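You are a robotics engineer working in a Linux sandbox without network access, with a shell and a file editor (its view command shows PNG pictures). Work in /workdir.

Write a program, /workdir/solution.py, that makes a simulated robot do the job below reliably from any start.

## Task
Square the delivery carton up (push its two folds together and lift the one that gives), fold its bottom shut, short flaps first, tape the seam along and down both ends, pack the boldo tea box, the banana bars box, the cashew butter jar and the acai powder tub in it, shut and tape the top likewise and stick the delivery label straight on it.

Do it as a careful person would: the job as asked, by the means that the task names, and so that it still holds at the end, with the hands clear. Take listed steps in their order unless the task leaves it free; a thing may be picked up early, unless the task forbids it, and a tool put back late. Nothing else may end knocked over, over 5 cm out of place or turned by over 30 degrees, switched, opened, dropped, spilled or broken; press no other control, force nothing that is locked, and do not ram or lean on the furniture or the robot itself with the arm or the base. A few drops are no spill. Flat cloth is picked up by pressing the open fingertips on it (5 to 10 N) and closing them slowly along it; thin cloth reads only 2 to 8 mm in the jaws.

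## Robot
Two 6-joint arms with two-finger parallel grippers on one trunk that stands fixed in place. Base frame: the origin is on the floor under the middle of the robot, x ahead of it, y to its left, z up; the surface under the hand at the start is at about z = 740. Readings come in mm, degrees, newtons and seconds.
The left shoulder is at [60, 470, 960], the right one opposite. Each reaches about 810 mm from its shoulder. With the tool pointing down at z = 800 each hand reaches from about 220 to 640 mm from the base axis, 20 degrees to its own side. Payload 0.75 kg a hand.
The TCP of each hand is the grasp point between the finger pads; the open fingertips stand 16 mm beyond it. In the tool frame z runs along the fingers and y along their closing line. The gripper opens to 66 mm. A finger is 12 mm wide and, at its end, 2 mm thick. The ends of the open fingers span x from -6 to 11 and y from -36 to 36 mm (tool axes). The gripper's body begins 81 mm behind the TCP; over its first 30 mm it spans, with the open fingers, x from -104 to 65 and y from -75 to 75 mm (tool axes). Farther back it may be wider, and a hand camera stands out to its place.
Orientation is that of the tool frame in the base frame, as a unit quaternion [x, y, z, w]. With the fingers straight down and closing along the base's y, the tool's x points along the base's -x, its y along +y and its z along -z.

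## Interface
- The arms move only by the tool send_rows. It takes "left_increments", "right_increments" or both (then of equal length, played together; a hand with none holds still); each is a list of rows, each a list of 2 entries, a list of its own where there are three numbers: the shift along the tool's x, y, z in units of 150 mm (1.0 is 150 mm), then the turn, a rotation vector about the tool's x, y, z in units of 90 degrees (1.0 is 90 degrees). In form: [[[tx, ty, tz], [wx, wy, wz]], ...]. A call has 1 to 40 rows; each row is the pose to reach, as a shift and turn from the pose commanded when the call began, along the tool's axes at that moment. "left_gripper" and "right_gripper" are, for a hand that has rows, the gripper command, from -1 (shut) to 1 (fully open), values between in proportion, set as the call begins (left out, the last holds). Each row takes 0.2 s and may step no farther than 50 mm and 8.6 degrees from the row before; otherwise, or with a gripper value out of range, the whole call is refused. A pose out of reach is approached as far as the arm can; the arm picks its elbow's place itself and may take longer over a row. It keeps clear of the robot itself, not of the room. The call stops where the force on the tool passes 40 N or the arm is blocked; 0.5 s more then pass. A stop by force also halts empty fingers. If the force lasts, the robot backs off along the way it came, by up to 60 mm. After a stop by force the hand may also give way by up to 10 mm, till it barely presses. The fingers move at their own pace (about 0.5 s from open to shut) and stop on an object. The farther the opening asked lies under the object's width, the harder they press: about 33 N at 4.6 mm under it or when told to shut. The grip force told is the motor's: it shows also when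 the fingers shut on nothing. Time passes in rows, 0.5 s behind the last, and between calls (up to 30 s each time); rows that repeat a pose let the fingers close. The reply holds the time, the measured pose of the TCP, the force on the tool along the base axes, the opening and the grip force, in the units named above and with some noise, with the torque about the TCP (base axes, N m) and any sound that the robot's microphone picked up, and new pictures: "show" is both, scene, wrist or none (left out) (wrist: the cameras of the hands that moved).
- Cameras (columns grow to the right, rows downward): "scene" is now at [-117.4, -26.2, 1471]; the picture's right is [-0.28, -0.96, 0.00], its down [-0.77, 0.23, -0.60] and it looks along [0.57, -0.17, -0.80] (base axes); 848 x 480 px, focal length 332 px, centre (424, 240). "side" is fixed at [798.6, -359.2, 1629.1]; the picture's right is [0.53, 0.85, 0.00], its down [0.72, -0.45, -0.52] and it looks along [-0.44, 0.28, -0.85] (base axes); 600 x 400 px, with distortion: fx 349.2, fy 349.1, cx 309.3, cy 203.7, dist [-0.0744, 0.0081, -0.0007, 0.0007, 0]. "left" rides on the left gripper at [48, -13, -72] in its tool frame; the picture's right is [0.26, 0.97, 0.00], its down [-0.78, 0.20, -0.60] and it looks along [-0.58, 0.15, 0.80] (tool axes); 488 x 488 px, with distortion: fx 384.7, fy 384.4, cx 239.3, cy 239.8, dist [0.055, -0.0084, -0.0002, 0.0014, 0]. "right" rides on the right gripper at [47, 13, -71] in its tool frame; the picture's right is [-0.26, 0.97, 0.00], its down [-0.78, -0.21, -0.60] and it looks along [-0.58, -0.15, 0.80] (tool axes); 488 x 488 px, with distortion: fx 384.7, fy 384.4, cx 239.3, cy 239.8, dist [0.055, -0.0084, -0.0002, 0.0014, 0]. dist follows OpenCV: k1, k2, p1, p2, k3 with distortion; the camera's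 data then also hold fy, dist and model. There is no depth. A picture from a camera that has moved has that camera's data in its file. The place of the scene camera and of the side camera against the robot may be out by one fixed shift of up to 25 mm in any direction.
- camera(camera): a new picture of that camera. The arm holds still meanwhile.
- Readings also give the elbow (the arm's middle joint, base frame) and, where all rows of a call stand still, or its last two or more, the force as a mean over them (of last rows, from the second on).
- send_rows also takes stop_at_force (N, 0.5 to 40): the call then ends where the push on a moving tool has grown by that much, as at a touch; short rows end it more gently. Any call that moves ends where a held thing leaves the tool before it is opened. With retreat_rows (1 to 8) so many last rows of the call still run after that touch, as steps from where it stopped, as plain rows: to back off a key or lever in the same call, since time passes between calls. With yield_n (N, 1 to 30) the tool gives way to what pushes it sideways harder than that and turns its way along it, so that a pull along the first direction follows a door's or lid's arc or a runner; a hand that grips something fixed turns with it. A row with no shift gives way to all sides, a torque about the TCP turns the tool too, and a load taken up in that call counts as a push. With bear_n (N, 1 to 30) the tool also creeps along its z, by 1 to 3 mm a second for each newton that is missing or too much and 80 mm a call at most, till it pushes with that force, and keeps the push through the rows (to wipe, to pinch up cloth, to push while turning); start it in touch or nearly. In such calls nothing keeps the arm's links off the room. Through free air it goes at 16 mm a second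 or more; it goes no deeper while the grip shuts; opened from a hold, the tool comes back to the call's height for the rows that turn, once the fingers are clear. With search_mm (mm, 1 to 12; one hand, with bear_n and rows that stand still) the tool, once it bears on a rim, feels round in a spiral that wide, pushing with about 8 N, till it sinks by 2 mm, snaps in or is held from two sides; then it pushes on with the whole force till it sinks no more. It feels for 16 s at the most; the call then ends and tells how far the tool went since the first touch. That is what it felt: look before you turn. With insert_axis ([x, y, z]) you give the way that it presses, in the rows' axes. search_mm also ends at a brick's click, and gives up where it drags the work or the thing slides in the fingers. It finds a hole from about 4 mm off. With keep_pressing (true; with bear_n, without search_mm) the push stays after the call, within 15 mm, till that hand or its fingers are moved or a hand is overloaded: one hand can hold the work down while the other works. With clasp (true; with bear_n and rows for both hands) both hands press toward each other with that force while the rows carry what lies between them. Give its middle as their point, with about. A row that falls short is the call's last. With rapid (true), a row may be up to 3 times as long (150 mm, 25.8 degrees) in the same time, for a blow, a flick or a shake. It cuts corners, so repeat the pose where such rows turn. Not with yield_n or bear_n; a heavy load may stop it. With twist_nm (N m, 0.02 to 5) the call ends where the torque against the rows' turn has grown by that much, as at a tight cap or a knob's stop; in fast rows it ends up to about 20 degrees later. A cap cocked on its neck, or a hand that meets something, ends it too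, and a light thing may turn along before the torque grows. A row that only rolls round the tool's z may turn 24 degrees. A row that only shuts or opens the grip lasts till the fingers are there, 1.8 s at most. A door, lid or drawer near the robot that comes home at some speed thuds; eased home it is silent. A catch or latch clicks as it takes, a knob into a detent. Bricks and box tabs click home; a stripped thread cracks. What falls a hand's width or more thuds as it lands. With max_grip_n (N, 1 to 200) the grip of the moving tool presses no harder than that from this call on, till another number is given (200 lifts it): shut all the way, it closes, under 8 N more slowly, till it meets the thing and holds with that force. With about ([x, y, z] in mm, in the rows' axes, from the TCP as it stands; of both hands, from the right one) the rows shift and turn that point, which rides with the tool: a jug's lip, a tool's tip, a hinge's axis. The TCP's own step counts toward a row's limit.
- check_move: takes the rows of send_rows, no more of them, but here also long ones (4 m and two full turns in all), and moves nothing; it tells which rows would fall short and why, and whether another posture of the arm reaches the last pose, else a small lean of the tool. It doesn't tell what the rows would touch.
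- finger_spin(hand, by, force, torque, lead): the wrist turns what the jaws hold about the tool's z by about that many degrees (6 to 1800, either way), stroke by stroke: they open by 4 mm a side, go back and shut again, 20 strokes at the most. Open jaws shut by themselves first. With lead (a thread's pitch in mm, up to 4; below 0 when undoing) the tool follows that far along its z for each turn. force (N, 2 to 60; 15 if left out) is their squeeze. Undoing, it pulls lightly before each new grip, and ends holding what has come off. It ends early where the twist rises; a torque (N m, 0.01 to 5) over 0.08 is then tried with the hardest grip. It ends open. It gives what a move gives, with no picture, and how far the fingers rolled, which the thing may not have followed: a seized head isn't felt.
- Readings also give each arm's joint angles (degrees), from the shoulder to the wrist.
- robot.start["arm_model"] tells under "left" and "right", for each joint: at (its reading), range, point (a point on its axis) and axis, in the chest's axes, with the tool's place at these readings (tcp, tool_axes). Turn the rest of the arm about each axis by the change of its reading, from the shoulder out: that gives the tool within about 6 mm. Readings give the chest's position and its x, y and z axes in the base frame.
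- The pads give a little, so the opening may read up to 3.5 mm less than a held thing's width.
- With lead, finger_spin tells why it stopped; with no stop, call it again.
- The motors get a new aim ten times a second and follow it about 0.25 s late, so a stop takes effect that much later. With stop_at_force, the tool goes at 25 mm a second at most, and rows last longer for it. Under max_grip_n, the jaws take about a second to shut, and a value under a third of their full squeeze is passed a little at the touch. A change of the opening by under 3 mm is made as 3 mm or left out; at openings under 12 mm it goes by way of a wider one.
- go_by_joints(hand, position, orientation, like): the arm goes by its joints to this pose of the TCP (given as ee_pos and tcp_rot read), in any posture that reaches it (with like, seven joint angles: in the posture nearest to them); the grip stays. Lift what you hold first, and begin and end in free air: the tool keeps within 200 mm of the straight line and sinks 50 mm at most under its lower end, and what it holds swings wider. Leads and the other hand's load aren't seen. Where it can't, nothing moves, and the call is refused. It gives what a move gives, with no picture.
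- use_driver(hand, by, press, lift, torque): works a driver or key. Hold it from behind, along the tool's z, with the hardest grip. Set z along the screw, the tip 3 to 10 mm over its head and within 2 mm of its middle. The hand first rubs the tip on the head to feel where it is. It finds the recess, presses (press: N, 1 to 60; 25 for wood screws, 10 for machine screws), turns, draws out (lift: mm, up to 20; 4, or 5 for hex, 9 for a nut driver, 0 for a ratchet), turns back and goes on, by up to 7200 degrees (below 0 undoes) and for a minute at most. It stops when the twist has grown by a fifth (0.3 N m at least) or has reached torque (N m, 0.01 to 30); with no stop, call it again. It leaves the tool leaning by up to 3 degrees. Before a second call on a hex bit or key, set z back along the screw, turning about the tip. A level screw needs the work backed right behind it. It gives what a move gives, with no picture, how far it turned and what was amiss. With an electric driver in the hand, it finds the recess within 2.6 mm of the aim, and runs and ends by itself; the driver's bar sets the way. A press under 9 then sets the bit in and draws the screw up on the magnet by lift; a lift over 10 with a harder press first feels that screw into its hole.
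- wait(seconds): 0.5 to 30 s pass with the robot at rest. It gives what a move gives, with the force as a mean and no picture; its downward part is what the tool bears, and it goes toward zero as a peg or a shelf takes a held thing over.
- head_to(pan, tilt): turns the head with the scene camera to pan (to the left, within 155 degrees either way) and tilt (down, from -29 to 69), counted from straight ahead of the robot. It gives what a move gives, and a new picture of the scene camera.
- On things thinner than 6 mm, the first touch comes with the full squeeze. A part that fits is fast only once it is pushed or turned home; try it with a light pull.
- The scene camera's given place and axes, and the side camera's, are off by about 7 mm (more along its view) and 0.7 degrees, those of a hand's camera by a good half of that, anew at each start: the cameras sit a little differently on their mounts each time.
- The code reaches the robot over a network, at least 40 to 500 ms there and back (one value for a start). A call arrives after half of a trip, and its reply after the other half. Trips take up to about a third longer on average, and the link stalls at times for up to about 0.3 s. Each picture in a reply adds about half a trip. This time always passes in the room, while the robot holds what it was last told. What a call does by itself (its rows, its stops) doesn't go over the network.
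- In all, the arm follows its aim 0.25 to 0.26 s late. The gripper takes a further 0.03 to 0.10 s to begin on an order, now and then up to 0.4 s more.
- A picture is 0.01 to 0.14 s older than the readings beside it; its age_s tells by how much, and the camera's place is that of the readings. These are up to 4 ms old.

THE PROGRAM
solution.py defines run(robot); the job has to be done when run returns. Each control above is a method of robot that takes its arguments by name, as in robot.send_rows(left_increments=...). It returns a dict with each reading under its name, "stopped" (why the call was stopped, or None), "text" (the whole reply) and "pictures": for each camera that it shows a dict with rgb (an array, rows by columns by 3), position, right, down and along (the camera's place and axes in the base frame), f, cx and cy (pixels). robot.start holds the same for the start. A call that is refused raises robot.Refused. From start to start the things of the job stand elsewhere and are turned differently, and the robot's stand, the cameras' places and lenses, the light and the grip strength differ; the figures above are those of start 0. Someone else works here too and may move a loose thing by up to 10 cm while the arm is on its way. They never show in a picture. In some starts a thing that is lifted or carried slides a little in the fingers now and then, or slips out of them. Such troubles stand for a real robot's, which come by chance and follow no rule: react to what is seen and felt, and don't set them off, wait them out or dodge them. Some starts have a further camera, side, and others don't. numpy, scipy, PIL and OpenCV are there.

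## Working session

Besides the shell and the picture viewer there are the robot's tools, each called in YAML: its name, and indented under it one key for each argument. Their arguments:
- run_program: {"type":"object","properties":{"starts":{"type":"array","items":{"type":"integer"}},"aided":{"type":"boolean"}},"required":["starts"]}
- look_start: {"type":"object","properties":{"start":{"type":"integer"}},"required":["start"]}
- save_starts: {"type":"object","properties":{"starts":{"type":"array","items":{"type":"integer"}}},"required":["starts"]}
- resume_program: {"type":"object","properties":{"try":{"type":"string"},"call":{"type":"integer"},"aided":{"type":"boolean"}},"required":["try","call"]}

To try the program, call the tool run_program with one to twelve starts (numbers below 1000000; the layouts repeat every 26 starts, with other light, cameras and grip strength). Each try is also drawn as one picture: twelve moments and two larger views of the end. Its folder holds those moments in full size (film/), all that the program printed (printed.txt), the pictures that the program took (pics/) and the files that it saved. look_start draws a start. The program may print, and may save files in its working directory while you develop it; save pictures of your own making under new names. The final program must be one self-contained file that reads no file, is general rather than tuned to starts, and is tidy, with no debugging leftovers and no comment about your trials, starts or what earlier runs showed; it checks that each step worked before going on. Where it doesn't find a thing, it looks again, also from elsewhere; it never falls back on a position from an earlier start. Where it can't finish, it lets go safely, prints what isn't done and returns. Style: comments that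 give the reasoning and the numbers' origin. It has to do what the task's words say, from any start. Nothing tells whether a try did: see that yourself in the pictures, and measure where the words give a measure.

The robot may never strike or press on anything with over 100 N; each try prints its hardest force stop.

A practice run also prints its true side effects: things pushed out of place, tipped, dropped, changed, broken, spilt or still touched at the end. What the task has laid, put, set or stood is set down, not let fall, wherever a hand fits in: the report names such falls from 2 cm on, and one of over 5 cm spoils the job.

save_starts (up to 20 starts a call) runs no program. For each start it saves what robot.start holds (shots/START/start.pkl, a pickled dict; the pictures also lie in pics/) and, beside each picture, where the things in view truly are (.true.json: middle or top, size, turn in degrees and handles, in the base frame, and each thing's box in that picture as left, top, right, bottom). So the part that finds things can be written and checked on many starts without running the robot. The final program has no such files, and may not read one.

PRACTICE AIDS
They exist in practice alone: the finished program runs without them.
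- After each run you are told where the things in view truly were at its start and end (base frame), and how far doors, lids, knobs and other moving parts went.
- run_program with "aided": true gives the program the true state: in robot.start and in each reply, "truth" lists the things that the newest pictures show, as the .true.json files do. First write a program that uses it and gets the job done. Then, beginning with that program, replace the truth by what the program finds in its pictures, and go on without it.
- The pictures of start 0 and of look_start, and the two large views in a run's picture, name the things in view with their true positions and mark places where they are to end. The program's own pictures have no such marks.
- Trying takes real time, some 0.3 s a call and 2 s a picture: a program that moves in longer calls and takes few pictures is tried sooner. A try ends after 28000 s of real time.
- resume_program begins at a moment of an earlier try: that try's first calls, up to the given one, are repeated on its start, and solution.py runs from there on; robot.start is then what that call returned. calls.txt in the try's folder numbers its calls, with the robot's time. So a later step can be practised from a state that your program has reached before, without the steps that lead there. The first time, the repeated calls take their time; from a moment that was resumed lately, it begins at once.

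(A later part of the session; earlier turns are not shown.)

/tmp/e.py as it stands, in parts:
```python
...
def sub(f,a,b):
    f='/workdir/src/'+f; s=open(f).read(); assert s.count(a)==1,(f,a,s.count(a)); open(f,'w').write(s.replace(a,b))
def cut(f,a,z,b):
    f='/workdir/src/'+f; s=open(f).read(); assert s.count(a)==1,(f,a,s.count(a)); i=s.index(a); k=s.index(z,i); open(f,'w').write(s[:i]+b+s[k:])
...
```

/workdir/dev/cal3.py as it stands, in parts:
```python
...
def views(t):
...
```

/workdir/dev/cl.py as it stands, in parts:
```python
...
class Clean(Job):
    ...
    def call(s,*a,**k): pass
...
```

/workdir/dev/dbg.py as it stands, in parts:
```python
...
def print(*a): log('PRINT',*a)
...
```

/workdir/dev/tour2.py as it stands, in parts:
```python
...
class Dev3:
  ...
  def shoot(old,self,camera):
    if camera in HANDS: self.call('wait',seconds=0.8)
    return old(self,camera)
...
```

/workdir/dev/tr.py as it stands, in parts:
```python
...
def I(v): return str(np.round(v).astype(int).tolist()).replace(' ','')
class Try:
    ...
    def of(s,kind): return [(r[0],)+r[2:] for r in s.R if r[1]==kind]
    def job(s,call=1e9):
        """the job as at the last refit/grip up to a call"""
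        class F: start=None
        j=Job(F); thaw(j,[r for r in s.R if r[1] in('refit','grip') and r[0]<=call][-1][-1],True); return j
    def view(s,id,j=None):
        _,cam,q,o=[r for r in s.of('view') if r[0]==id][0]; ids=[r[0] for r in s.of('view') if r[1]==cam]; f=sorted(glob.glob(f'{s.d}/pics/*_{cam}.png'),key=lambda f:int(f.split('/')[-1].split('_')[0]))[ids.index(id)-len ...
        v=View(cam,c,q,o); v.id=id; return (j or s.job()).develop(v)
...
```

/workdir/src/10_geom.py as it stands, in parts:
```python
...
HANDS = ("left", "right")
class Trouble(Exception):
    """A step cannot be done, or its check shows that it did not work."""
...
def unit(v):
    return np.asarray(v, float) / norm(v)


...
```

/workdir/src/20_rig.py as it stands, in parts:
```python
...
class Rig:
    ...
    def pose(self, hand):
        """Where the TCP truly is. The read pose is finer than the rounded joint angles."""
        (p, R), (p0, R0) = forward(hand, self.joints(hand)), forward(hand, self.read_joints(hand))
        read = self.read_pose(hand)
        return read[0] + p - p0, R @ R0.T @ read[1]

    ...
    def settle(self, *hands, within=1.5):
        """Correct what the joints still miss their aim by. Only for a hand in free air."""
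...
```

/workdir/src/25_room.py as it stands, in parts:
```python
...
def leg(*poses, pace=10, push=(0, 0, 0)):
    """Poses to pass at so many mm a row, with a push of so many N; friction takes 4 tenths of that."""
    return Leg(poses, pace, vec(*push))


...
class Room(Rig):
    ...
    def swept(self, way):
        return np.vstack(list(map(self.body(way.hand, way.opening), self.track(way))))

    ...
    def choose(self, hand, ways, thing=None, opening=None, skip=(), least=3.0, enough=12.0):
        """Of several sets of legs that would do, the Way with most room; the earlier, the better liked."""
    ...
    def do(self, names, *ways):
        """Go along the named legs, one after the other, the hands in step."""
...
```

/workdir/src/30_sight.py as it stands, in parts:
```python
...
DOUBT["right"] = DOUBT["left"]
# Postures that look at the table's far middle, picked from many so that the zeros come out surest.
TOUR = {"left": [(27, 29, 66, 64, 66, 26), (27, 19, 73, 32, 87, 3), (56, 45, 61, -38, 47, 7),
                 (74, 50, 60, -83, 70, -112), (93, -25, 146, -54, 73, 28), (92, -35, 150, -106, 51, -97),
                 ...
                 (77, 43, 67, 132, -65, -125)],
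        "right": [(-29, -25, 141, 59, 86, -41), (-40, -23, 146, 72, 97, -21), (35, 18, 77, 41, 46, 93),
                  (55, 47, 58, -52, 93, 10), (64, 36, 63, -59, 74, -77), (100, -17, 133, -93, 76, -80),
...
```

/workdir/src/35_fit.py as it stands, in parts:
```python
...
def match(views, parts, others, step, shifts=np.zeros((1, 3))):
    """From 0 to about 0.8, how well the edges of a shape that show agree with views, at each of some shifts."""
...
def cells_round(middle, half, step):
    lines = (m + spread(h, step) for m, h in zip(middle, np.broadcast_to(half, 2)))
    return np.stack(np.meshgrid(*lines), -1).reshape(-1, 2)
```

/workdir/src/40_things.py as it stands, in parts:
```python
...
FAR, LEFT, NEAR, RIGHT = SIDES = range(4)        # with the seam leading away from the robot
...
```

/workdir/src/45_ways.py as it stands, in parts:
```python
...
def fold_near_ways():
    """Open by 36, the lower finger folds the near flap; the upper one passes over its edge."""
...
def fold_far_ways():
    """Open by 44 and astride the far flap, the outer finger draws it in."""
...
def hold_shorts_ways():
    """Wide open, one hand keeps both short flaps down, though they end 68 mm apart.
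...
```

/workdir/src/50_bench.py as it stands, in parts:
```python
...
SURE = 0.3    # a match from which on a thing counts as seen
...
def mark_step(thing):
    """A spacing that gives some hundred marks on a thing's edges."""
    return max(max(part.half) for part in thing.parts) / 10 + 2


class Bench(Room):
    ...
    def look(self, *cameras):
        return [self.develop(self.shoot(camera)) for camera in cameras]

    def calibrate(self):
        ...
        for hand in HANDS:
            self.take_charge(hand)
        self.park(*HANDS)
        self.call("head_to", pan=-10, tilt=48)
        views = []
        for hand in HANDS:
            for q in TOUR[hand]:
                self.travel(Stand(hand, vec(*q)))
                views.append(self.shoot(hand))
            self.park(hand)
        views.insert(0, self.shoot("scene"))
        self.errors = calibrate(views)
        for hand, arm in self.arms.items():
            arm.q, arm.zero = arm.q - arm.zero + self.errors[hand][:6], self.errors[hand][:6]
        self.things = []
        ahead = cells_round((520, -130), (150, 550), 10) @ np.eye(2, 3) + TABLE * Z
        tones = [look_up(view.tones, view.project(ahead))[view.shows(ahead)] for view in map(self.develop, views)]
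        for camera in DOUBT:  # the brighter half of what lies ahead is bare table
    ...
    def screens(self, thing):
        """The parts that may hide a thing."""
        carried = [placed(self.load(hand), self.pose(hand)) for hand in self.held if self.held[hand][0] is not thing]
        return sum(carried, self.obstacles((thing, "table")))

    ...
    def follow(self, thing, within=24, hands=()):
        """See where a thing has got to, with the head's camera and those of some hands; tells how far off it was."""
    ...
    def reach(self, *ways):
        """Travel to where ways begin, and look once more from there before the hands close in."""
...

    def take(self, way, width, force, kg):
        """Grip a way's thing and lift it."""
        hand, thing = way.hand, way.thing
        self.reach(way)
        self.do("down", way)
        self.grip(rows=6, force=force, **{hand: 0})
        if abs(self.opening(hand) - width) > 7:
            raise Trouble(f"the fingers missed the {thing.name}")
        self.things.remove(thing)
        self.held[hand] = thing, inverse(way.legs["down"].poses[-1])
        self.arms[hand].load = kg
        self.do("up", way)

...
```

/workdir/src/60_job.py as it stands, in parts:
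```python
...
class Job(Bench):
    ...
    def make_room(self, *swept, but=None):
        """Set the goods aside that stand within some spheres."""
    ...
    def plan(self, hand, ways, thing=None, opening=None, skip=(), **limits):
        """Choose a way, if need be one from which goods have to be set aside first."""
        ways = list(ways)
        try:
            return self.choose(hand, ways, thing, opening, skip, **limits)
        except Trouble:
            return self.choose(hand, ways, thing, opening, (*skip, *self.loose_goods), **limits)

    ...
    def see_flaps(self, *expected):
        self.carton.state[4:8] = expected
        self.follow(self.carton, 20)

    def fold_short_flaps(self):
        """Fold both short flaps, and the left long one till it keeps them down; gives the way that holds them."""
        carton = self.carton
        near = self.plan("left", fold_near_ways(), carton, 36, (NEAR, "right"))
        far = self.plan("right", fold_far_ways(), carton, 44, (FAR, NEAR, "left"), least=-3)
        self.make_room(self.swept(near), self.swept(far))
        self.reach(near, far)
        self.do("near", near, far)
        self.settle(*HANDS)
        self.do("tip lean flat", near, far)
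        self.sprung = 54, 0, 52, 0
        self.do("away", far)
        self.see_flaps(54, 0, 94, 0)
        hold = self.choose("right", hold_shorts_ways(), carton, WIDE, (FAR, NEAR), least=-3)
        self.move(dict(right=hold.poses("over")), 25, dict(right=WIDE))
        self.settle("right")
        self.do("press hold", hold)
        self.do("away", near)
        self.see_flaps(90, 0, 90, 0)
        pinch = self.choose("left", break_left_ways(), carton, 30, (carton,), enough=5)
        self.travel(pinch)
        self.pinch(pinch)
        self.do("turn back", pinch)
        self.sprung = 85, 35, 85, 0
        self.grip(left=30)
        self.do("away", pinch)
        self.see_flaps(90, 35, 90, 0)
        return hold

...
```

View /workdir/v/a.png

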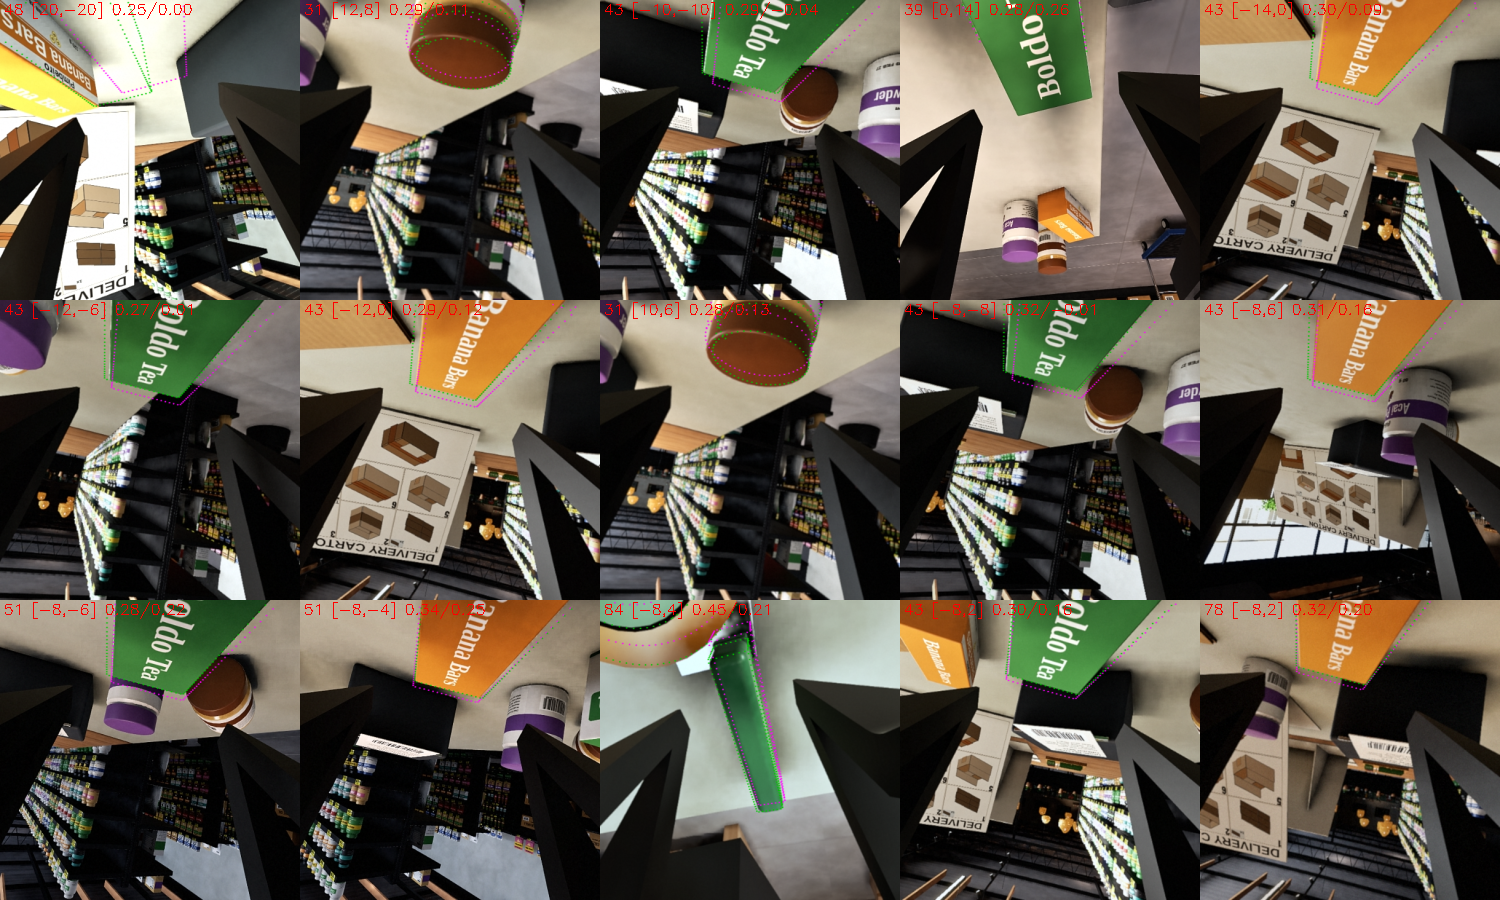

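```bash
cd /workdir/dev && cat > x.py <<'E'
from e import *
sub(S,'''# Postures that look at the table's far middle, picked from many so that the zeros come out surest.
TOUR = {"left": [(27, 29''','''# Each arm's first three postures look far into the room, as the head does, which fixes how its camera is turned.
# The others look at the table's far middle, picked from many so that the zeros come out surest.
TOUR = {"left": [(79, -10, 63, -43, 102, 116), (73, -7, 67, -25, 66, 106), (60, -8, 77, 30, 49, 76),
                 (27, 29''')
sub(S,'''        "right": [(-29, -25''','''        "right": [(64, -9, 75, 11, 48, 83), (77, -4, 63, -33, 75, 112), (71, -6, 67, -25, 113, 106),
                  (-29, -25''')
sub(B,'''                views.append(self.shoot(hand))
''','''                self.call("wait", seconds=0.8)  # a picture is older than its readings, so the arm has to be at rest
                views.append(self.shoot(hand))
''')
sub(B,'''    def take(self, way, width, force, kg):
        """Grip a way's thing and lift it."""
        hand, thing = way.hand, way.thing
        self.reach(way)
''','''    def centre(self, way):
        """Where the cameras disagree, the hand's own knows best whether a thing lies between the fingers."""
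        hand, thing, shifts = way.hand, way.thing, cells_round((0, 0), 21, 2) @ np.eye(2, 3)
        scores = match(self.look(hand), thing.parts, self.screens(thing), mark_step(thing), shifts)
        closing = unit(self.pose(hand)[1][:, 1] * (1, 1, 0))
        off = shifts[scores.argmax()] @ closing
        if scores.max() > SURE and abs(off) > 3:
            thing.state = np.r_[thing.state[:3] + off * closing, thing.state[3:]]
            self.do("over", way)
            self.settle(hand)

    def take(self, way, width, force, kg):
        """Grip a way's thing and lift it."""
        hand, thing = way.hand, way.thing
        self.reach(way)
        self.centre(way)
''')
cut(J,'''    def fold_short_flaps(self):''','''        hold = self.choose("right", hold_shorts_ways()''','''    def push_short_flaps(self, near, far):
        """Fold both short flaps at once, so that the pushes balance.

        Where one has given way before the other, it has gone soft and no longer does that.
        It then goes first, and is held down so hard that the carton cannot slide.
        """
        carton = self.carton
        ahead = carton.state[4 + FAR] - carton.state[4 + NEAR]
        carton.guesses = [(a, 0, b, 0, carton.state[8]) for a, b in itertools.product((0, 18, 36, 54), repeat=2)]
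        self.do("near", near, far)
        self.settle(*HANDS)
        if abs(ahead) > 15:
            soft = far if ahead > 0 else near
            self.do("tip lean flat", soft)
            soft.legs |= {name: leg(push=soft.legs[name].push * (1, 1, 0) - 12 * Z) for name in ("tip", "lean")}
        self.do("tip lean flat", near, far)
        self.do("away", far)
        self.see_flaps(54, 0, 94, 0)
        if carton.state[4 + FAR] < 40 or carton.state[4 + NEAR] < 75:
            raise Trouble("a short flap has not gone down")

    def fold_short_flaps(self):
        """Fold both short flaps, and the left long one till it keeps them down; gives the way that holds them."""
        carton = self.carton
        near = self.plan("left", fold_near_ways(), carton, 36, (NEAR, "right"))
        far = self.plan("right", fold_far_ways(), carton, 44, (FAR, NEAR, "left"), least=-3)
        self.make_room(self.swept(near), self.swept(far))
        self.reach(near, far)
        self.push_short_flaps(near, far)
''')
sub(J,'''        self.see_flaps(90, 0, 90, 0)
        pinch''','''        self.see_flaps(90, 0, 90, 0)
        if carton.state[4 + NEAR] < 75:
            raise Trouble("the short flaps have sprung up")
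        pinch''')
sub(J,'''        self.sprung = 85, 35, 85, 0
''','''        self.sprung, carton.guesses = (85, 35, 85, 0), ()
''')
E
cat e.py; python3 x.py; grep -n "hold = self.choose(\"right\", hold_shorts" -B4 -A3 ../src/60_job.py
cat > x2.py <<'E'
from tr import *
import multiprocessing as mp
def one(d):
    t=Try(d); out=[]
    if not t.cal: return out
    for c,name,ids,b in t.of('refit'):
        if name=='carton' and len(ids)==1:
            j=t.job(c); k=j.carton; s=k.state.copy()
            if len(s)==9 and tuple(s[4:8]) in((54,0,94,0),(90,0,90,0)):
                v=t.view(ids[0],j); j.look=lambda *a:[v]; sc=[]; old=j.refit
                def refit(th,V,starts): 
                    r=[]
                    for st in starts: th.state=s.copy(); r.append((old(th,V,[st]),th.state))
                    sc.append(r); return 1
                j.refit=refit
                k.guesses=[(a,0,b,0,s[8]) for a,b in itertools.product((0,18,36,54),repeat=2)]; t0=time.time(); j.follow(k,20)
                ok=lambda x:x[4]>=40 and x[6]>=75
                g=max([r for r in sc[0] if ok(r[1])],key=lambda r:r[0]); w=max([r for r in sc[0] if not ok(r[1])]+[(0,s)],key=lambda r:r[0])
                out.append((round(g[0]-w[0],2),d[-11:],c,round(g[0],2),I(g[1]-s),I(w[1]-s),round(time.time()-t0)))
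    return out
cv2.setNumThreads(1)
D=sum([sorted(glob.glob('/workdir/runs/%s_start*'%r)) for r in sys.argv[1:]],[])
with mp.Pool(2) as p: O=sum(p.map(one,D),[])
print(len(O),np.percentile([o[3]*100 for o in O],[0,5,50])); [print(*o) for o in sorted(O)[:8]]
E
time OMP_NUM_THREADS=1 OPENBLAS_NUM_THREADS=1 python3 x2.py 087 088 090 092
```

```text
import sys; sys.path.insert(0,'/workdir/dev')
def sub(f,a,b):
    f='/workdir/src/'+f; s=open(f).read(); assert s.count(a)==1,(f,a,s.count(a)); open(f,'w').write(s.replace(a,b))
def cut(f,a,z,b):
    f='/workdir/src/'+f; s=open(f).read(); assert s.count(a)==1,(f,a,s.count(a)); i=s.index(a); k=s.index(z,i); open(f,'w').write(s[:i]+b+s[k:])
W,J,B,R,G,S,F,T='45_ways.py','60_job.py','50_bench.py','25_room.py','20_rig.py','30_sight.py','35_fit.py','40_things.py'
376-        far = self.plan("right", fold_far_ways(), carton, 44, (FAR, NEAR, "left"), least=-3)
377-        self.make_room(self.swept(near), self.swept(far))
378-        self.reach(near, far)
379-        self.push_short_flaps(near, far)
380:        hold = self.choose("right", hold_shorts_ways(), carton, WIDE, (FAR, NEAR), least=-3)
381-        self.move(dict(right=hold.poses("over")), 25, dict(right=WIDE))
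382-        self.settle("right")
383-        self.do("press hold", hold)
148 [66.  67.3 74. ]
-0.02 087_start32 176 0.71 [-3,1,0,-1,-1,-1,2,0,0] [-3,0,0,-1,-1,-2,-96,0,0] 1
-0.02 090_start49 514 0.69 [1,0,0,1,-2,-1,-1,0,0] [5,0,0,1,-72,0,-85,-1,0] 1
-0.01 087_start26 174 0.72 [-3,-1,0,0,-4,-2,-1,-1,0] [-4,-1,0,-1,-3,0,-94,0,0] 1
-0.01 087_start33 198 0.73 [-2,-2,0,-1,-3,-1,2,-1,0] [-2,-3,0,-1,-3,-1,-76,-1,0] 1
-0.01 087_start34 174 0.68 [-1,-1,0,-1,-2,-1,3,-1,0] [-1,-1,0,-1,-2,-1,-95,0,0] 1
-0.01 087_start36 171 0.72 [-4,0,0,-1,-2,-1,3,-1,0] [-3,-1,0,0,-2,0,-76,-1,0] 1
-0.01 087_start36 490 0.74 [1,-1,0,-1,-1,0,1,0,0] [1,-1,0,0,-89,1,-54,0,0] 1
-0.01 087_start39 196 0.78 [-2,0,0,0,-1,-2,2,-1,0] [-2,0,0,-1,-2,-2,-96,-1,0] 1
real	1m14.124s
user	2m17.681s
sys	0m0.803s
```

```bash
cd /workdir && wc -l src/*.py && grep -n "guesses" src/*.py && ls runs | tail -20
```

```text
   251 src/10_geom.py
   208 src/20_rig.py
   289 src/25_room.py
   170 src/30_sight.py
   138 src/35_fit.py
   116 src/40_things.py
   437 src/45_ways.py
   271 src/50_bench.py
   733 src/60_job.py
  2613 total
src/25_room.py:84:    guesses: quite other sets of angles that it may have taken since it was last seen.
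src/25_room.py:87:    def __init__(self, name, shape, yaws=(-180, 180), loose=(), guesses=()):
src/25_room.py:88:        self.name, self.shape, self.yaws, self.loose, self.guesses, self.state = name, shape, yaws, loose, guesses, None
src/50_bench.py:78:        """Correct a thing's state from the best of some guesses; tells how well it shows there, 0 if not.
src/50_bench.py:108:        guesses = [sweep(thing.at, np.r_[thing.state[:4], angles], view, others, step, cells, yaws)
src/50_bench.py:109:                   for angles in dict.fromkeys([tuple(thing.state[4:]), *thing.guesses])]
src/50_bench.py:110:        return self.refit(thing, [view, *more], [thing.state, *guesses[0], *(some[0] for some in guesses[1:] if some)])
src/60_job.py:17:        self.gun = Thing("tape gun", gun_shape, loose=(0,), guesses=[(0,), (180,)])
src/60_job.py:249:        carton.loose, carton.guesses = (6,), [(corner,) for corner in np.arange(FLAT, 120, 11)]
src/60_job.py:283:            carton.shape, carton.yaws, carton.loose, carton.guesses = standing_carton, (-100, 80), (5, 5, 5, 5, 0), ()
src/60_job.py:359:        carton.guesses = [(a, 0, b, 0, carton.state[8]) for a, b in itertools.product((0, 18, 36, 54), repeat=2)]
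src/60_job.py:392:        self.sprung, carton.guesses = (85, 35, 85, 0), ()
src/60_job.py:473:        guesses = (vec(slid, 0, 0, 0, swung, 0) for slid, swung in options((0, 12), (0, 4, 8, -4)))
src/60_job.py:474:        x = max((fit(shape, guess, doubt, *seen) for guess in guesses), key=lambda x: score(x) - abs(x[0]) / 400)
091_start79
091_start80
091_start81
091_start82
091_start83
091_start84
091_start85
091_start86
091_start87
091_start88
091_start89
092_start78
092_start84
094_start32
094_start36
094_start43
094_start44
094_start49
094_start78
094_start84
```

```bash
cd /workdir && cat src/60_job.py
```

```text
# ------------------------------------------------------------------- the job
# Where the carton stands (y, and the seam's yaw), from the arms' lengths: for
# folding and taping both hands reach it there, for packing the right one reaches
# down into it. It stands as near as x = 430, or as the table's edge allows.
FOLDING, PACKING, TURNED = (-135, -27), (-280, -27), (-220, 35)
NEAREST = 430.0
ASIDE = 0, 0, -30, -60, 25, -90, 50  # how far from there it is stood after the hands have so often found no room
GOES = len(ASIDE)     # how often a step is begun before the job is given up
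SQUEEZE = 28.0        # N that push the flat carton's folds together, the joints' friction included
FIRMER = 0, 1.3, 2.6  # N more on a wall for each new go, where the tape does not take


class Job(Bench):
    def __init__(self, robot):
        super().__init__(robot)
        self.carton = Thing("carton", lying_carton, (-145, -35), (0,))
        self.gun = Thing("tape gun", gun_shape, loose=(0,), guesses=[(0,), (180,)])
        self.gun_place = None  # its state as it was first found
        self.feeder = Thing("label feeder", feeder_shape)
        self.label, self.hanging_label = Thing("label", label_shape), Thing("label in hand", hanging_label_shape)
        self.leaflet = Thing("leaflet", leaflet_shape, (-45, 45))
        self.berths = {Good("boldo tea box", (100, 50, 60), "green", 12): Berth(20, 20, 13, 8, 16, -46, 16),
                       Good("banana bars box", (100, 45, 42), "yellow", 20): Berth(16, 20, 9, 12, 12, 36, 16),
                       Good("cashew butter jar", (54, 54, 66), "brown", 24, 25): Berth(17, 0, 22, 0, 0, -4, -37),
                       Good("acai powder tub", (52, 52, 75), "purple", 20, 24.4): Berth(22, 0, 22, 0, 0, -4, 37)}
        self.loose_goods = list(self.berths)
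        self.troubles = []     # what has gone wrong in the step in hand
        self.labelled = False
        self.unbroken = False  # whether the strip in hand was heard to run from wall to wall
        self.sprung = ()  # the angles that the standing carton's upper flaps take when they are let go

    # -- getting ready
    def survey(self):
        """Calibrate, and find everything."""
        views = self.calibrate()
        self.find_table(views[0])
        things = [self.carton, self.leaflet, self.gun, self.feeder, *self.loose_goods]
        for thing in things:
            angles = {self.carton: [FLAT], self.gun: [0]}.get(thing, [])
            thing.state = vec(0, 0, TABLE + GUN_HALF * (thing is self.gun), 0, *angles)
            if self.search(thing, views[0]):
                self.things.append(thing)
        self.find(*things)
        self.refit(self.carton, views, rise=8)
        self.refit(self.carton, views, rise=8)
        self.top = self.carton.state[2]
        for thing in things[1:]:
            thing.state[2] += self.top - TABLE
            self.refit(thing, views, rise=2)
        self.gun_place = self.gun.state

    def station(self, y, yaw, z=None):
        """A state for the standing carton, with a corner at most 10 mm over the table's edge.

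        Farther out it is turned as the way from the right shoulder turns, by a degree in 13 mm.
        """
        corners = np.array([rot_z(yaw) @ vec(-END, side * SIDE, 0) for side in (-1, 1)])
        x = next((x for x in np.arange(NEAREST, 520, 5) if self.inside_table(corners + (x, y, 0)).min() > -10), 520)
        return vec(x, y, self.carton.state[2] if z is None else z, yaw - (x - NEAREST) / 13)

    def fixtures(self):
        """The parts that are to stay where they are."""
        return self.obstacles((self.carton, "table", *self.loose_goods))

    # -- moving goods about
    def shift(self, good, hand, spots, suits):
        """Set a good down at the first of some spots that is free and suits; tells whether there is one."""
        others = self.obstacles((good, "table"))
        spots = np.c_[spots, np.full(len(spots), good.state[2])]
        spots = spots[(self.inside_table(spots) > 45) & (gaps_to(spots + 8 * Z, others) > good.size[1] / 2 + 28)]

        def put_ways(grasp):
            held_at = atan2(grasp[1][1, 2], grasp[1][0, 2])
            for spot, yaw in itertools.product(spots, (0, -25, 25)):
                state = np.r_[spot, bearing(hand, spot) + yaw - held_at]
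                spheres = filling(good.at(state))
                if self.inside_table(spheres).min() > 27 and gap_between(spheres, others) > 25 and suits(state):
                    yield put_legs(compose((spot, rot_z(state[3])), grasp), good.depth + 25)

        for picks in shift_picks(good, hand):
            try:
                pick = self.choose(hand, picks, good, good.opening, (good,))
                ways = itertools.islice(put_ways(pick.legs["down"].poses[0]), 60)
                put = self.choose(hand, ways, None, good.opening, (good,), least=8)
            except Trouble:
                continue
            self.take(pick, good.size[1], good.squeeze, 0.1)
            self.set_down(put)
            self.find(good)
            return True
        return False

    def bring(self, good, hand, to, can_take):
        """One hand sets a good down where the other can take it, best so that a slip leaves it on the table."""
        spots = cells_round((420, 0), (200, 160), 20)
        cost = np.linalg.norm(spots - SHOULDER[to][:2], axis=1) - np.minimum(self.inside_table(spots), 130)
        return self.shift(good, hand, spots[np.argsort(cost)], lambda state: good.allows(state, can_take))

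    def make_room(self, *swept, but=None):
        """Set the goods aside that stand within some spheres."""
        spheres = np.vstack(swept)
        spheres = spheres[spheres[:, 2] - spheres[:, 3] < self.top + 110]

        def aside(good, hand):
            side = np.sign(SHOULDER[hand][1])
            spots = cells_round((420, 280 if hand == "left" else -800), (200, 260), 20)
            spots = spots[gaps_to(np.c_[spots, np.full(len(spots), self.top + 30)], self.gun.parts) > 110]
            return self.shift(good, hand, spots[np.argsort(np.linalg.norm(spots - (420, 480 * side), axis=1))],
                              lambda state: gap_between(spheres, good.at(state)) > 30
                              and (hand == "left" or good.allows(state, lambda: self.packing_pick(good, 10))))

        def across(good, hand):
            return self.bring(good, hand, "left", lambda: self.choose(
                "left", pick_ways(good, "left", 45, 24), good, WIDE, (good,), least=8))
        for _ in range(8):
            goods = [good for good in self.loose_goods
                     if good is not but and len(spheres) and gap_between(spheres, good.parts) < 14]
            if not goods:
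                return
            self.park(*HANDS)
            goods.sort(key=lambda good: -good.state[1])
            moves = (aside, "left"), (aside, "right"), (across, "right")
            if not any(move(good, hand) for move, hand in moves for good in goods):
                break
        raise Cramped("the goods leave no room to work")

    def plan(self, hand, ways, thing=None, opening=None, skip=(), **limits):
        """Choose a way, if need be one from which goods have to be set aside first."""
        ways = list(ways)
        try:
            return self.choose(hand, ways, thing, opening, skip, **limits)
        except Trouble:
            return self.choose(hand, ways, thing, opening, (*skip, *self.loose_goods), **limits)

    # -- squaring up
    def opened(self):
        """The angle of the lying carton's walls, where it is plainly more than flat."""
        return self.carton.state[4] if self.carton.state[4] > 6 else 0

    def squaring_ways(self, least=3):
        """Both hands' ways to open the carton where it lies, and the room that this and standing it up take."""
        carton, skip = self.carton, (self.carton, "table", *HANDS)
        if abs(carton.state[3] + 90) > 19:
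            raise Trouble("the carton lies askew")
        force = SQUEEZE + 3 * min(2, len(self.troubles))
        left = self.plan("left", flat_left_ways(force), carton, 0, skip, least=least)
        # Pushing across its own plane the arm is so soft that its command would run too far ahead of it.
        if abs(giving("left", left.start, SQUEEZE * carton.pose[1][:, 0])[0]) > 5.6 - least / 10:
            raise Trouble("the carton lies askew")
        right = self.plan("right", flat_right_ways(force, self.opened()), carton, 50, skip, least=least)
        _, _, swept = self.tip_up_way(np.r_[carton.state[:4], 90], least)
        return left, right, np.vstack([self.swept(left), self.swept(right), swept])

    def drag(self):
        """Pull the flat carton toward where both hands reach its folds; not far, as its turning is hard to foresee."""
        carton, start = self.carton, self.carton.state
        fixed = self.fixtures()
        room = min(10, gap_between(filling(carton.parts), fixed) - 3)
        spots = [vec(x, y, 0) for x in range(45, 230, 15) for y in (0, 70, -70)]
        places = options((-160, -135, -190, -110, -215, -85), (-90, -83, -97, -76, -104), (0, -20, 20, -35))
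        for y, yaw, ahead in places:
            x = max(NEAREST + 10, NEAREST + 105 - self.inside_table(vec(NEAREST, y - 40))) + ahead
            goal = vec(x, y, start[2], yaw, start[4])
            there = (gap_between(filling(carton.at(goal)), fixed) > 10
                     and carton.allows(goal, lambda: self.squaring_ways(9)))
            if not there:
                continue
            step = start + (goal - start) / max(1, norm(goal[:2] - start[:2]) / 80, abs(yaw - start[3]) / 22)

            def misfit(state):
                return norm((state - step) * (1, 1, 0, 2.5, 0))
            for spot in sorted(spots, key=lambda spot: misfit(pulled(start, step, spot)[-1]) + abs(spot[1]) / 5):
                states = pulled(start, step, spot)
                swept = np.vstack([filling(carton.at(state)) for state in states[1:]])
                on_table = min(self.inside_table(state[:3] + rot_z(state[3]) @ spot) for state in states) > 25
                way = (on_table and misfit(states[-1]) < 0.8 * misfit(start) and gap_between(swept, fixed) > room
                       and possible(self.plan, "right", pull_ways(states, spot), None, 0, (carton, "table")))
                if way:
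                    self.make_room(swept, self.swept(way), there[2])
                    self.travel(way)
                    self.confirm(carton)
                    self.do("press", way)
                    way.offset = np.clip((self.now["right_ft_force"][2] - 22) / 2.5, -2, 6) * Z  # 22 N, at 2.5 N a mm
                    self.do("slide away", way)
                    carton.state = states[-1]
                    self.park("right")
                    return self.follow(carton, 80)
        raise Trouble("there is no place to square the carton up")

    def fingertip(self, hand):
        """Where the end of a hand's lower finger is."""
        p, R = self.pose(hand)
        return p + TIP * R[:, 2] - (self.opening(hand) / 2 + 1) * np.sign(R[2, 1]) * R[:, 1]

    def span(self):
        return norm(self.fingertip("left") - self.fingertip("right"))

    def meet_fold(self, way, above):
        """Feel for the table, and bring a fingertip to the fold so far above it; gives the table's height.

        A tip 3 mm off the crease loses much of the push's lever. The soft joints miss alike each
        time, so a second go makes up for the first one's miss.
        """
        self.do("touch", way)
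        table = self.fingertip(way.hand)[2]
        way.offset = (table - self.top + 1) * Z
        for _ in range(4):
            self.do("level meet", way)
            low = table + above - self.fingertip(way.hand)[2]
            if abs(low) < 1.3:
                break
            way.offset = way.offset + 0.8 * low * Z
        return table

    def break_open(self, left, right):
        """Push the folds together and begin to lift the right one; at 24 degrees they are 8 mm nearer."""
        self.do("squeeze", left, right)
        before = self.span()
        self.do("start", left, right)
        nearer, pushed = before - self.span(), self.now["right_ft_force"] @ self.carton.pose[1][:, 0]
        if nearer < 3 and pushed > 6:
            self.do("sink meet", left, right)
        if not (3 < nearer < 18 and pushed > 6):
            raise Trouble("the flat carton does not open")

    def see_corner(self):
        """Tells whether the lying carton's walls stand about square."""
        self.follow(self.carton, 40)
        return abs(self.carton.state[4] - 90) < 14

    def square(self):
        """Open the flat carton; then take its walls past square so that they stay."""
        carton = self.carton
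        if carton.loose[0] and self.see_corner():
            return
        for _ in range(9):
            if not possible(self.squaring_ways):
                self.drag()
        left, right, swept = self.squaring_ways()
        self.make_room(swept)
        self.reach(left, right)
        table = self.top
        if self.opened():
            self.do("touch meet", left)
            self.do("level meet", right)
        else:
            self.meet_fold(left, 1.6)
            table = self.meet_fold(right, 8.2)
        carton.loose, carton.guesses = (6,), [(corner,) for corner in np.arange(FLAT, 120, 11)]
        if self.opened() < 20:
            self.break_open(left, right)
        self.do("rise stand", left, right)
        self.do("hold", right)
        self.do("away", left)
        self.park("left")
        if not self.see_corner():
            raise Trouble("the carton has slipped from under the fingers")
        right.offset = (table - self.top - 1.5) * Z
        self.do("past far", right)
        self.call("wait", seconds=10)  # the creases set in about that time
        self.do("back ease away", right)
        if not self.see_corner():
            raise Trouble("the carton does not stay square")

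    def tip_up_way(self, state, least=0):
        goal = self.station(*FOLDING, self.top + FLAP + HIGH)
        path = tip_up_path(state, goal)
        way = self.plan("right", tip_up_ways(path, state[4]), None, 40, (self.carton, "left"), least=least)
        carried = [filling(placed(carton_parts((0,) * 4, 0, 90), pose)) for pose in path]
        return goal, way, np.vstack([self.swept(way), *carried])

    def stand_up(self):
        """Stand the carton bottom up where it is to be folded."""
        carton = self.carton
        if carton.shape is lying_carton:
            goal, way, swept = self.tip_up_way(carton.state)
            self.make_room(swept)
            self.travel(way)
            self.confirm(carton)
            self.pinch(way)
            self.do("lift", way)
            self.check_pinch("right")
            carton.shape, carton.yaws, carton.loose, carton.guesses = standing_carton, (-100, 80), (5, 5, 5, 5, 0), ()
            carton.state, self.sprung = np.r_[goal, np.zeros(5)], (0,) * 4
< truncated lines 285-426 >
...    raise Trouble("a flap still stands up")

    # -- taping
    def gun_home(self):
        """The way toward the right shoulder, in the lying gun's axes."""
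        return unit((SHOULDER["right"] - self.gun.state[:3]) * (1, 1, 0)) @ self.gun.pose[1]

    def gun_lifts(self):
        """The lifts that keep the gun clear of other things, and the elbow bent under its weight."""
        gun, others = self.gun, self.obstacles((self.gun, "table"))
        room = min(10, gap_between(filling(gun.parts), others) - 3)
        for lift in gun_lifts(self.gun_home()):
            poses = [compose(gun.pose, pose) for pose in lift[1:]]
            swept = np.vstack([filling(placed(gun_shape(), compose(pose, inverse(GUN_GRASP)))) for pose in poses])
            if max(stretch("right", pose) for pose in poses) < 545 and gap_between(swept, others) > room:
                yield lift

    def gun_pick(self):
        ways = (dict(over=leg(shifted(lift[0], 75 * Z)), down=leg(lift[0], pace=20), up=leg(*lift[1:], pace=16))
                for lift in self.gun_lifts() if not self.gun.state[4])
        return self.choose("right", ways, self.gun, 45, (self.gun, "table"))

    def right_gun(self):
        """A gun that has fallen wrong side up or awry is hoisted by its tail and laid down in its place."""
        gun = self.gun
        self.take(self.choose("right", hoist_ways(gun.state[4], self.gun_home()), gun, 45, (gun,)), HANDLE, 200, GUN_KG)
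        self.held["right"] = gun, GUN_HANGING
        self.put_gun_back()
        self.find(gun)

    def take_gun(self):
        if not possible(self.gun_pick):
            self.right_gun()
        self.take(self.gun_pick(), HANDLE, 200, GUN_KG)
        self.held["right"] = self.gun, inverse(GUN_GRASP)

    def check_gun(self):
        """Measure how the gun sits in the fingers; it slips mostly by turning about the line between the pads."""
        gun, grip = self.held["right"]
        pose, doubt = compose(self.pose("right"), grip), vec(3, 1, 3, 1, 4, 1)
        seen = self.look("scene"), self.screens(gun), mark_step(gun)

        def shape(x):
            return placed(gun_shape(), compose(pose, (x[:3], turn(x[3:]))))

        def score(x):
            return match(seen[0], shape(x), *seen[1:])[0]
        guesses = (vec(slid, 0, 0, 0, swung, 0) for slid, swung in options((0, 12), (0, 4, 8, -4)))
        x = max((fit(shape, guess, doubt, *seen) for guess in guesses), key=lambda x: score(x) - abs(x[0]) / 400)
        if score(x) < SURE:
            raise Trouble("the tape gun has slipped in the fingers")
        self.held["right"] = gun, compose(grip, (x[:3], turn(x[3:])))

    def put_gun_back(self):
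        if self.held["right"][1] is GUN_HANGING:
            return self.set_down(self.choose("right", lower_ways(self.gun_place), None, 45, ("table",), least=0))
        ways = (dict(over=leg(lift[-1]), down=leg(*lift[-2::-1], pace=14), up=leg(shifted(lift[0], 75 * Z), pace=25))
                for lift in self.gun_lifts())
        self.set_down(self.choose("right", ways, self.gun, 45, ("table",), least=0))

    def taping(self, firmer=0):
        pried = 3.3 * max(0, self.opening("right") - HANDLE)  # the jaws part by 0.3 mm a degree
        return tape_legs(self.held["right"][1], self.carton.state[2], self.now["right_gripper_force"], firmer, pried)

    def roll(self, names, firmer=0):
        """Go along legs of the taping; tells whether tape came off the roll, which is heard about once a second."""
        before = len(self.heard)
        for name in names.split():
            self.do(name, Way("right", self.taping(firmer), self.carton))
        return "rip" in self.heard[before:]

    def gun_has_slid(self, by):
        self.held["right"] = self.gun, compose(self.held["right"][1], (by * X, np.eye(3)))

    def tape_far_end(self):
        """Start the strip on the far wall and bring it onto the seam; tells whether it took."""
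        self.roll("behind")
        self.settle("right")
        firmer = next((firmer for firmer in FIRMER if self.roll("stick", firmer)), None)
        self.heard = []
        self.roll("climb ease", firmer or 0)
        for _ in range(3):
            self.roll("mount")
            if norm(self.miss("right")[:2]) < 6:
                break
            self.gun_has_slid(7)  # it has caught on the edge, so it hangs lower than was thought
        return self.roll("begin") and firmer is not None

    def tape_seam(self):
        """Run on to the near edge. The height of the hand meanwhile shows whether the gun has slid in the jaws."""
        self.roll("run")
        p, R = compose(self.pose("right"), self.held["right"][1])
        high = (p + R @ ROLLER)[2] - (self.carton.state[2] + BOARD + ROLLER_R)
        self.gun_has_slid(high if abs(high) > 4 else 0)
        self.roll("edge dip")

    def tape_near_end(self):
        """Run the strip down the near wall and cut it; tells whether it came there unbroken."""
        self.roll("dismount touch")
        farther = self.miss("right") @ self.carton.pose[1][:, 0]
        self.gun_has_slid(-farther if farther > 3 else 0)
        firmer = next((firmer for firmer in FIRMER if self.roll("lean upper", firmer) or "snap" in self.heard), 0)
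        unbroken, self.heard = "snap" not in self.heard, []
        self.roll("lower", firmer)
        for cut in range(5):
            if self.heard[-1:] != ["snap"]:
                self.roll(f"cut{cut}")
        self.roll("away")
        return unbroken

    def see_strip(self):
        """Correct the carton's place by the strip on its top, which shows best between the hands."""
        def strip(state):
            return placed([block(BOARD * Z, (2 * END, TAPE_WIDTH, 0.2))], (state[:3], rot_z(state[3])))
        carton = self.carton
        carton.state[:4] = fit(strip, carton.state[:4], vec(6, 6, 0, 3), self.look("scene"),
                               self.screens(carton), 8, (12, 8, 4))

    def strip_shows(self):
        """Whether the seam and 42 mm of the near wall are redder than the card beside them; tape adds 0.45 or more."""
        view, = self.look("scene")
        line = np.r_[np.linspace((100, 0, BOARD), (-100, 0, BOARD), 12), np.linspace((-END, 0, -12), (-END, 0, -39), 5)]
        p, R = self.carton.pose
        left, on, right = (look_up(view.tones, view.project(p + (line + y * Y) @ R.T))[:, 1] for y in (54, 0, -54))
        return (on - (left + right) / 2).min() > 0.25

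    def tape(self):
        """Hold the long flaps down and run one strip from the far wall over the seam down the near wall."""
        carton = self.carton
        if not (self.unbroken and self.strip_shows()):
            self.unbroken = False
            self.steer(*FOLDING, 30)
            hold = self.plan("left", hold_shut_ways(), carton, WIDE, (carton, "right"))
            self.park("right")
            self.reach(hold)
            self.do("near press", hold)
            if self.miss("left")[2] > 8:
                raise Trouble("the flaps do not shut")
            self.see_flaps(90, 90, 90, 90)
            self.find(self.gun)
            self.take_gun()
            self.travel(self.choose("right", [self.taping()], carton, None, (carton, "left", "stand"), least=-10))
            self.check_gun()
            far = self.tape_far_end()
            self.do("away", hold)  # from here on the roller keeps the flaps down
            self.park("left")
            self.tape_seam()
            self.sprung = (90,) * 4
            possible(self.follow, carton, 36)  # the gun may have nudged it, and so may the left hand
            down = self.choose("left", hold_down_ways(), carton, WIDE, (carton,))
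            self.travel(down)
            self.do("press", down)
            self.see_strip()
            self.unbroken = self.tape_near_end() and far
            self.do("away", down)
            self.park("left")
            self.put_gun_back()
            self.follow(carton, 40)
        if not (self.unbroken and self.strip_shows()):
            raise Trouble("the tape did not take from end to end")
        self.unbroken = False

    # -- packing
    def turn_over(self):
        """Clasp the carton between both hands and turn it onto its bottom."""
        carton = self.carton
        if carton.state[8]:
            return self.follow(carton, 40)
        self.steer(*FOLDING, 60)
        skip = (carton, *HANDS)
        for y, yaw, sense in options((0, -40, 40, -80, 80), (0, 15, -15, 30), (1, -1)):
            goal = self.station(TURNED[0] + y, TURNED[1] + yaw, self.top + BOARD + HIGH)
            path = turn_over_path(carton, goal, sense)
            swept = np.vstack([filling(placed(carton_parts((90,) * 4, 0, 90), pose)) for _, pose in path])
            try:
                if gap_between(swept, self.fixtures()) > 10:
                    ways = [self.plan(hand, clasp_ways(path, hand), None, WIDE, skip) for hand in HANDS]
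                    break
            except Trouble:
                pass
        else:
            raise Cramped("the hands have no room to turn the carton over")
        self.clasp(ways, swept)
        carton.state, self.sprung = np.r_[goal, 0, 0, 0, 0, 90], (0,) * 4
        self.park(*HANDS)
        self.follow(carton, 40)

    def packing_pick(self, good, least=4):
        berth = fitted(self.berths[good], good)
        return self.choose("right", pick_ways(good, "right", berth.lean, berth.depth, berth.ahead, (-90,)),
                           good, good.opening, (good, "left"), least=least)

    def pack(self, good):
        """The right hand lowers a good into the carton; the left one first brings it within its reach."""
        carton = self.carton
        if good not in self.loose_goods:
            return
        self.steer(*PACKING)
        for _ in range(3):
            if not possible(self.packing_pick, good):
                self.park("right")
                if not self.bring(good, "left", "right", lambda: self.packing_pick(good, 10)):
                    way = self.plan("left", itertools.chain(*shift_picks(good, "left")), good, good.opening, (good,))
                    self.make_room(self.swept(way), but=good)
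        self.take(self.packing_pick(good), good.size[1] - 2, good.squeeze, 0.1)
        way = self.choose("right", [berth_legs(good, fitted(self.berths[good], good))], carton, None, (carton,))
        self.reach(way)
        self.do("near", way)
        self.settle("right")
        self.do("down", way)
        if self.miss("right")[2] > 10 or abs(self.opening("right") - good.size[1]) > 9:
            self.do("up away", way)
            raise Trouble(f"the {good.name} has not reached the carton's floor")
        self.let_go("right", min(WIDE, good.size[1] + 10))
        self.things.remove(good)
        self.loose_goods.remove(good)
        self.do("up away", way)
        self.follow(carton)

    # -- the label
    def take_label(self):
        """Pinch the label's end and lift it off the feeder."""
        label, carton = self.label, self.carton
        self.park(*HANDS)
        self.follow(self.feeder, STRAY)
        self.steer(*FOLDING, 60)
        label.state = np.r_[compose(self.feeder.pose, (LABEL_AT, np.eye(3)))[0], self.feeder.state[3]]
        self.follow(label, 50)
        pick = self.choose("left", label_pick_ways(), label, 24, (self.feeder,))
        # Putting it back would spoil it, so both hands must have room to stick it on.
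        self.choose("left", label_lay_ways(pick.legs["down"].poses[0][1]), carton, 0, (carton,))
        self.choose("right", label_press_ways(), carton, 46, (carton, "left"))
        self.reach(pick)
        self.do("down", pick)
        self.grip(left=0)
        self.do("up", pick)
        self.held["left"] = self.hanging_label, inverse(pick.legs["down"].poses[0])

    def stick_label(self):
        """The left hand lays the label on. The right one holds it while those fingers peel off, and presses it on."""
        carton, label, lay = self.carton, self.label, None
        if not self.labelled:
            if "left" not in self.held:
                self.take_label()
            lay = self.choose("left", label_lay_ways(self.held["left"][1][1].T), carton, None, (carton,))
            self.reach(lay)
            if paint(self.look("scene")[0], placed(self.load("left"), self.pose("left")))[0] < 0.25:
                del self.held["left"]
                raise Trouble("the label has not come along")
            self.do("lay", lay)
            del self.held["left"]
            self.labelled = True
        press = self.choose("right", label_press_ways(), carton, 46, (carton, "left"))
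        self.travel(press)
        self.do("press", press)
        if lay:
            self.grip(left=14)
            self.do("peel away", lay)
            self.park("left")
        self.do(" ".join(list(press.legs)[2:]), press)
        self.park(*HANDS)
        self.follow(carton, 40)
        label.state = np.r_[compose(carton.pose, (LABEL_PLACE + BOARD * Z, np.eye(3)))[0], carton.state[3]]
        self.follow(label, 30)
        if abs(label.state[3] - carton.state[3]) > 8:
            raise Trouble("the label is not straight")

    def recover(self):
        """Get the hands free and clear, and see afresh where everything is."""
        self.withdraw()
        for hand, (thing, _) in list(self.held.items()):
            if thing is self.gun:
                self.put_gun_back()
            elif thing in self.berths:
                self.put_back(hand, "table")
        if self.gun_place is not None:  # else the survey is still to be made
            self.carton.state[4:4 + len(self.sprung)] = self.sprung
            possible(self.find, *self.things)  # what is not found now fails the step that needs it

    def give_up(self):
        self.recover()
        if "left" in self.held:
            self.hanging_label.state = self.label.state
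            self.put_back("left", self.feeder)
        self.park(*HANDS)

    def stages(self):
        packing = [(f"pack the {good.name}", lambda good=good: self.pack(good)) for good in self.berths]
        return [("find the things", self.survey), ("square the carton up", self.square),
                ("stand it bottom up", self.stand_up), ("shut the bottom", self.shut), ("tape the bottom", self.tape),
                ("turn the carton over", self.turn_over), *packing,
                ("shut the top", self.shut), ("tape the top", self.tape), ("stick the label on", self.stick_label)]


def run(robot):
    job = Job(robot)
    stages = job.stages()
    while stages and len(job.troubles) < GOES:
        try:
            if job.troubles:
                job.recover()
            stages[0][1]()
            stages, job.troubles = stages[1:], []
        except (Trouble, ValueError) as why:  # the latter where a picture shows too little for a fit
            job.troubles.append(why)
    if stages:
        possible(job.give_up)
        print(f"Gave up, as {job.troubles[-1]}. Not done: " + "; ".join(name for name, _ in stages) + ".")
```

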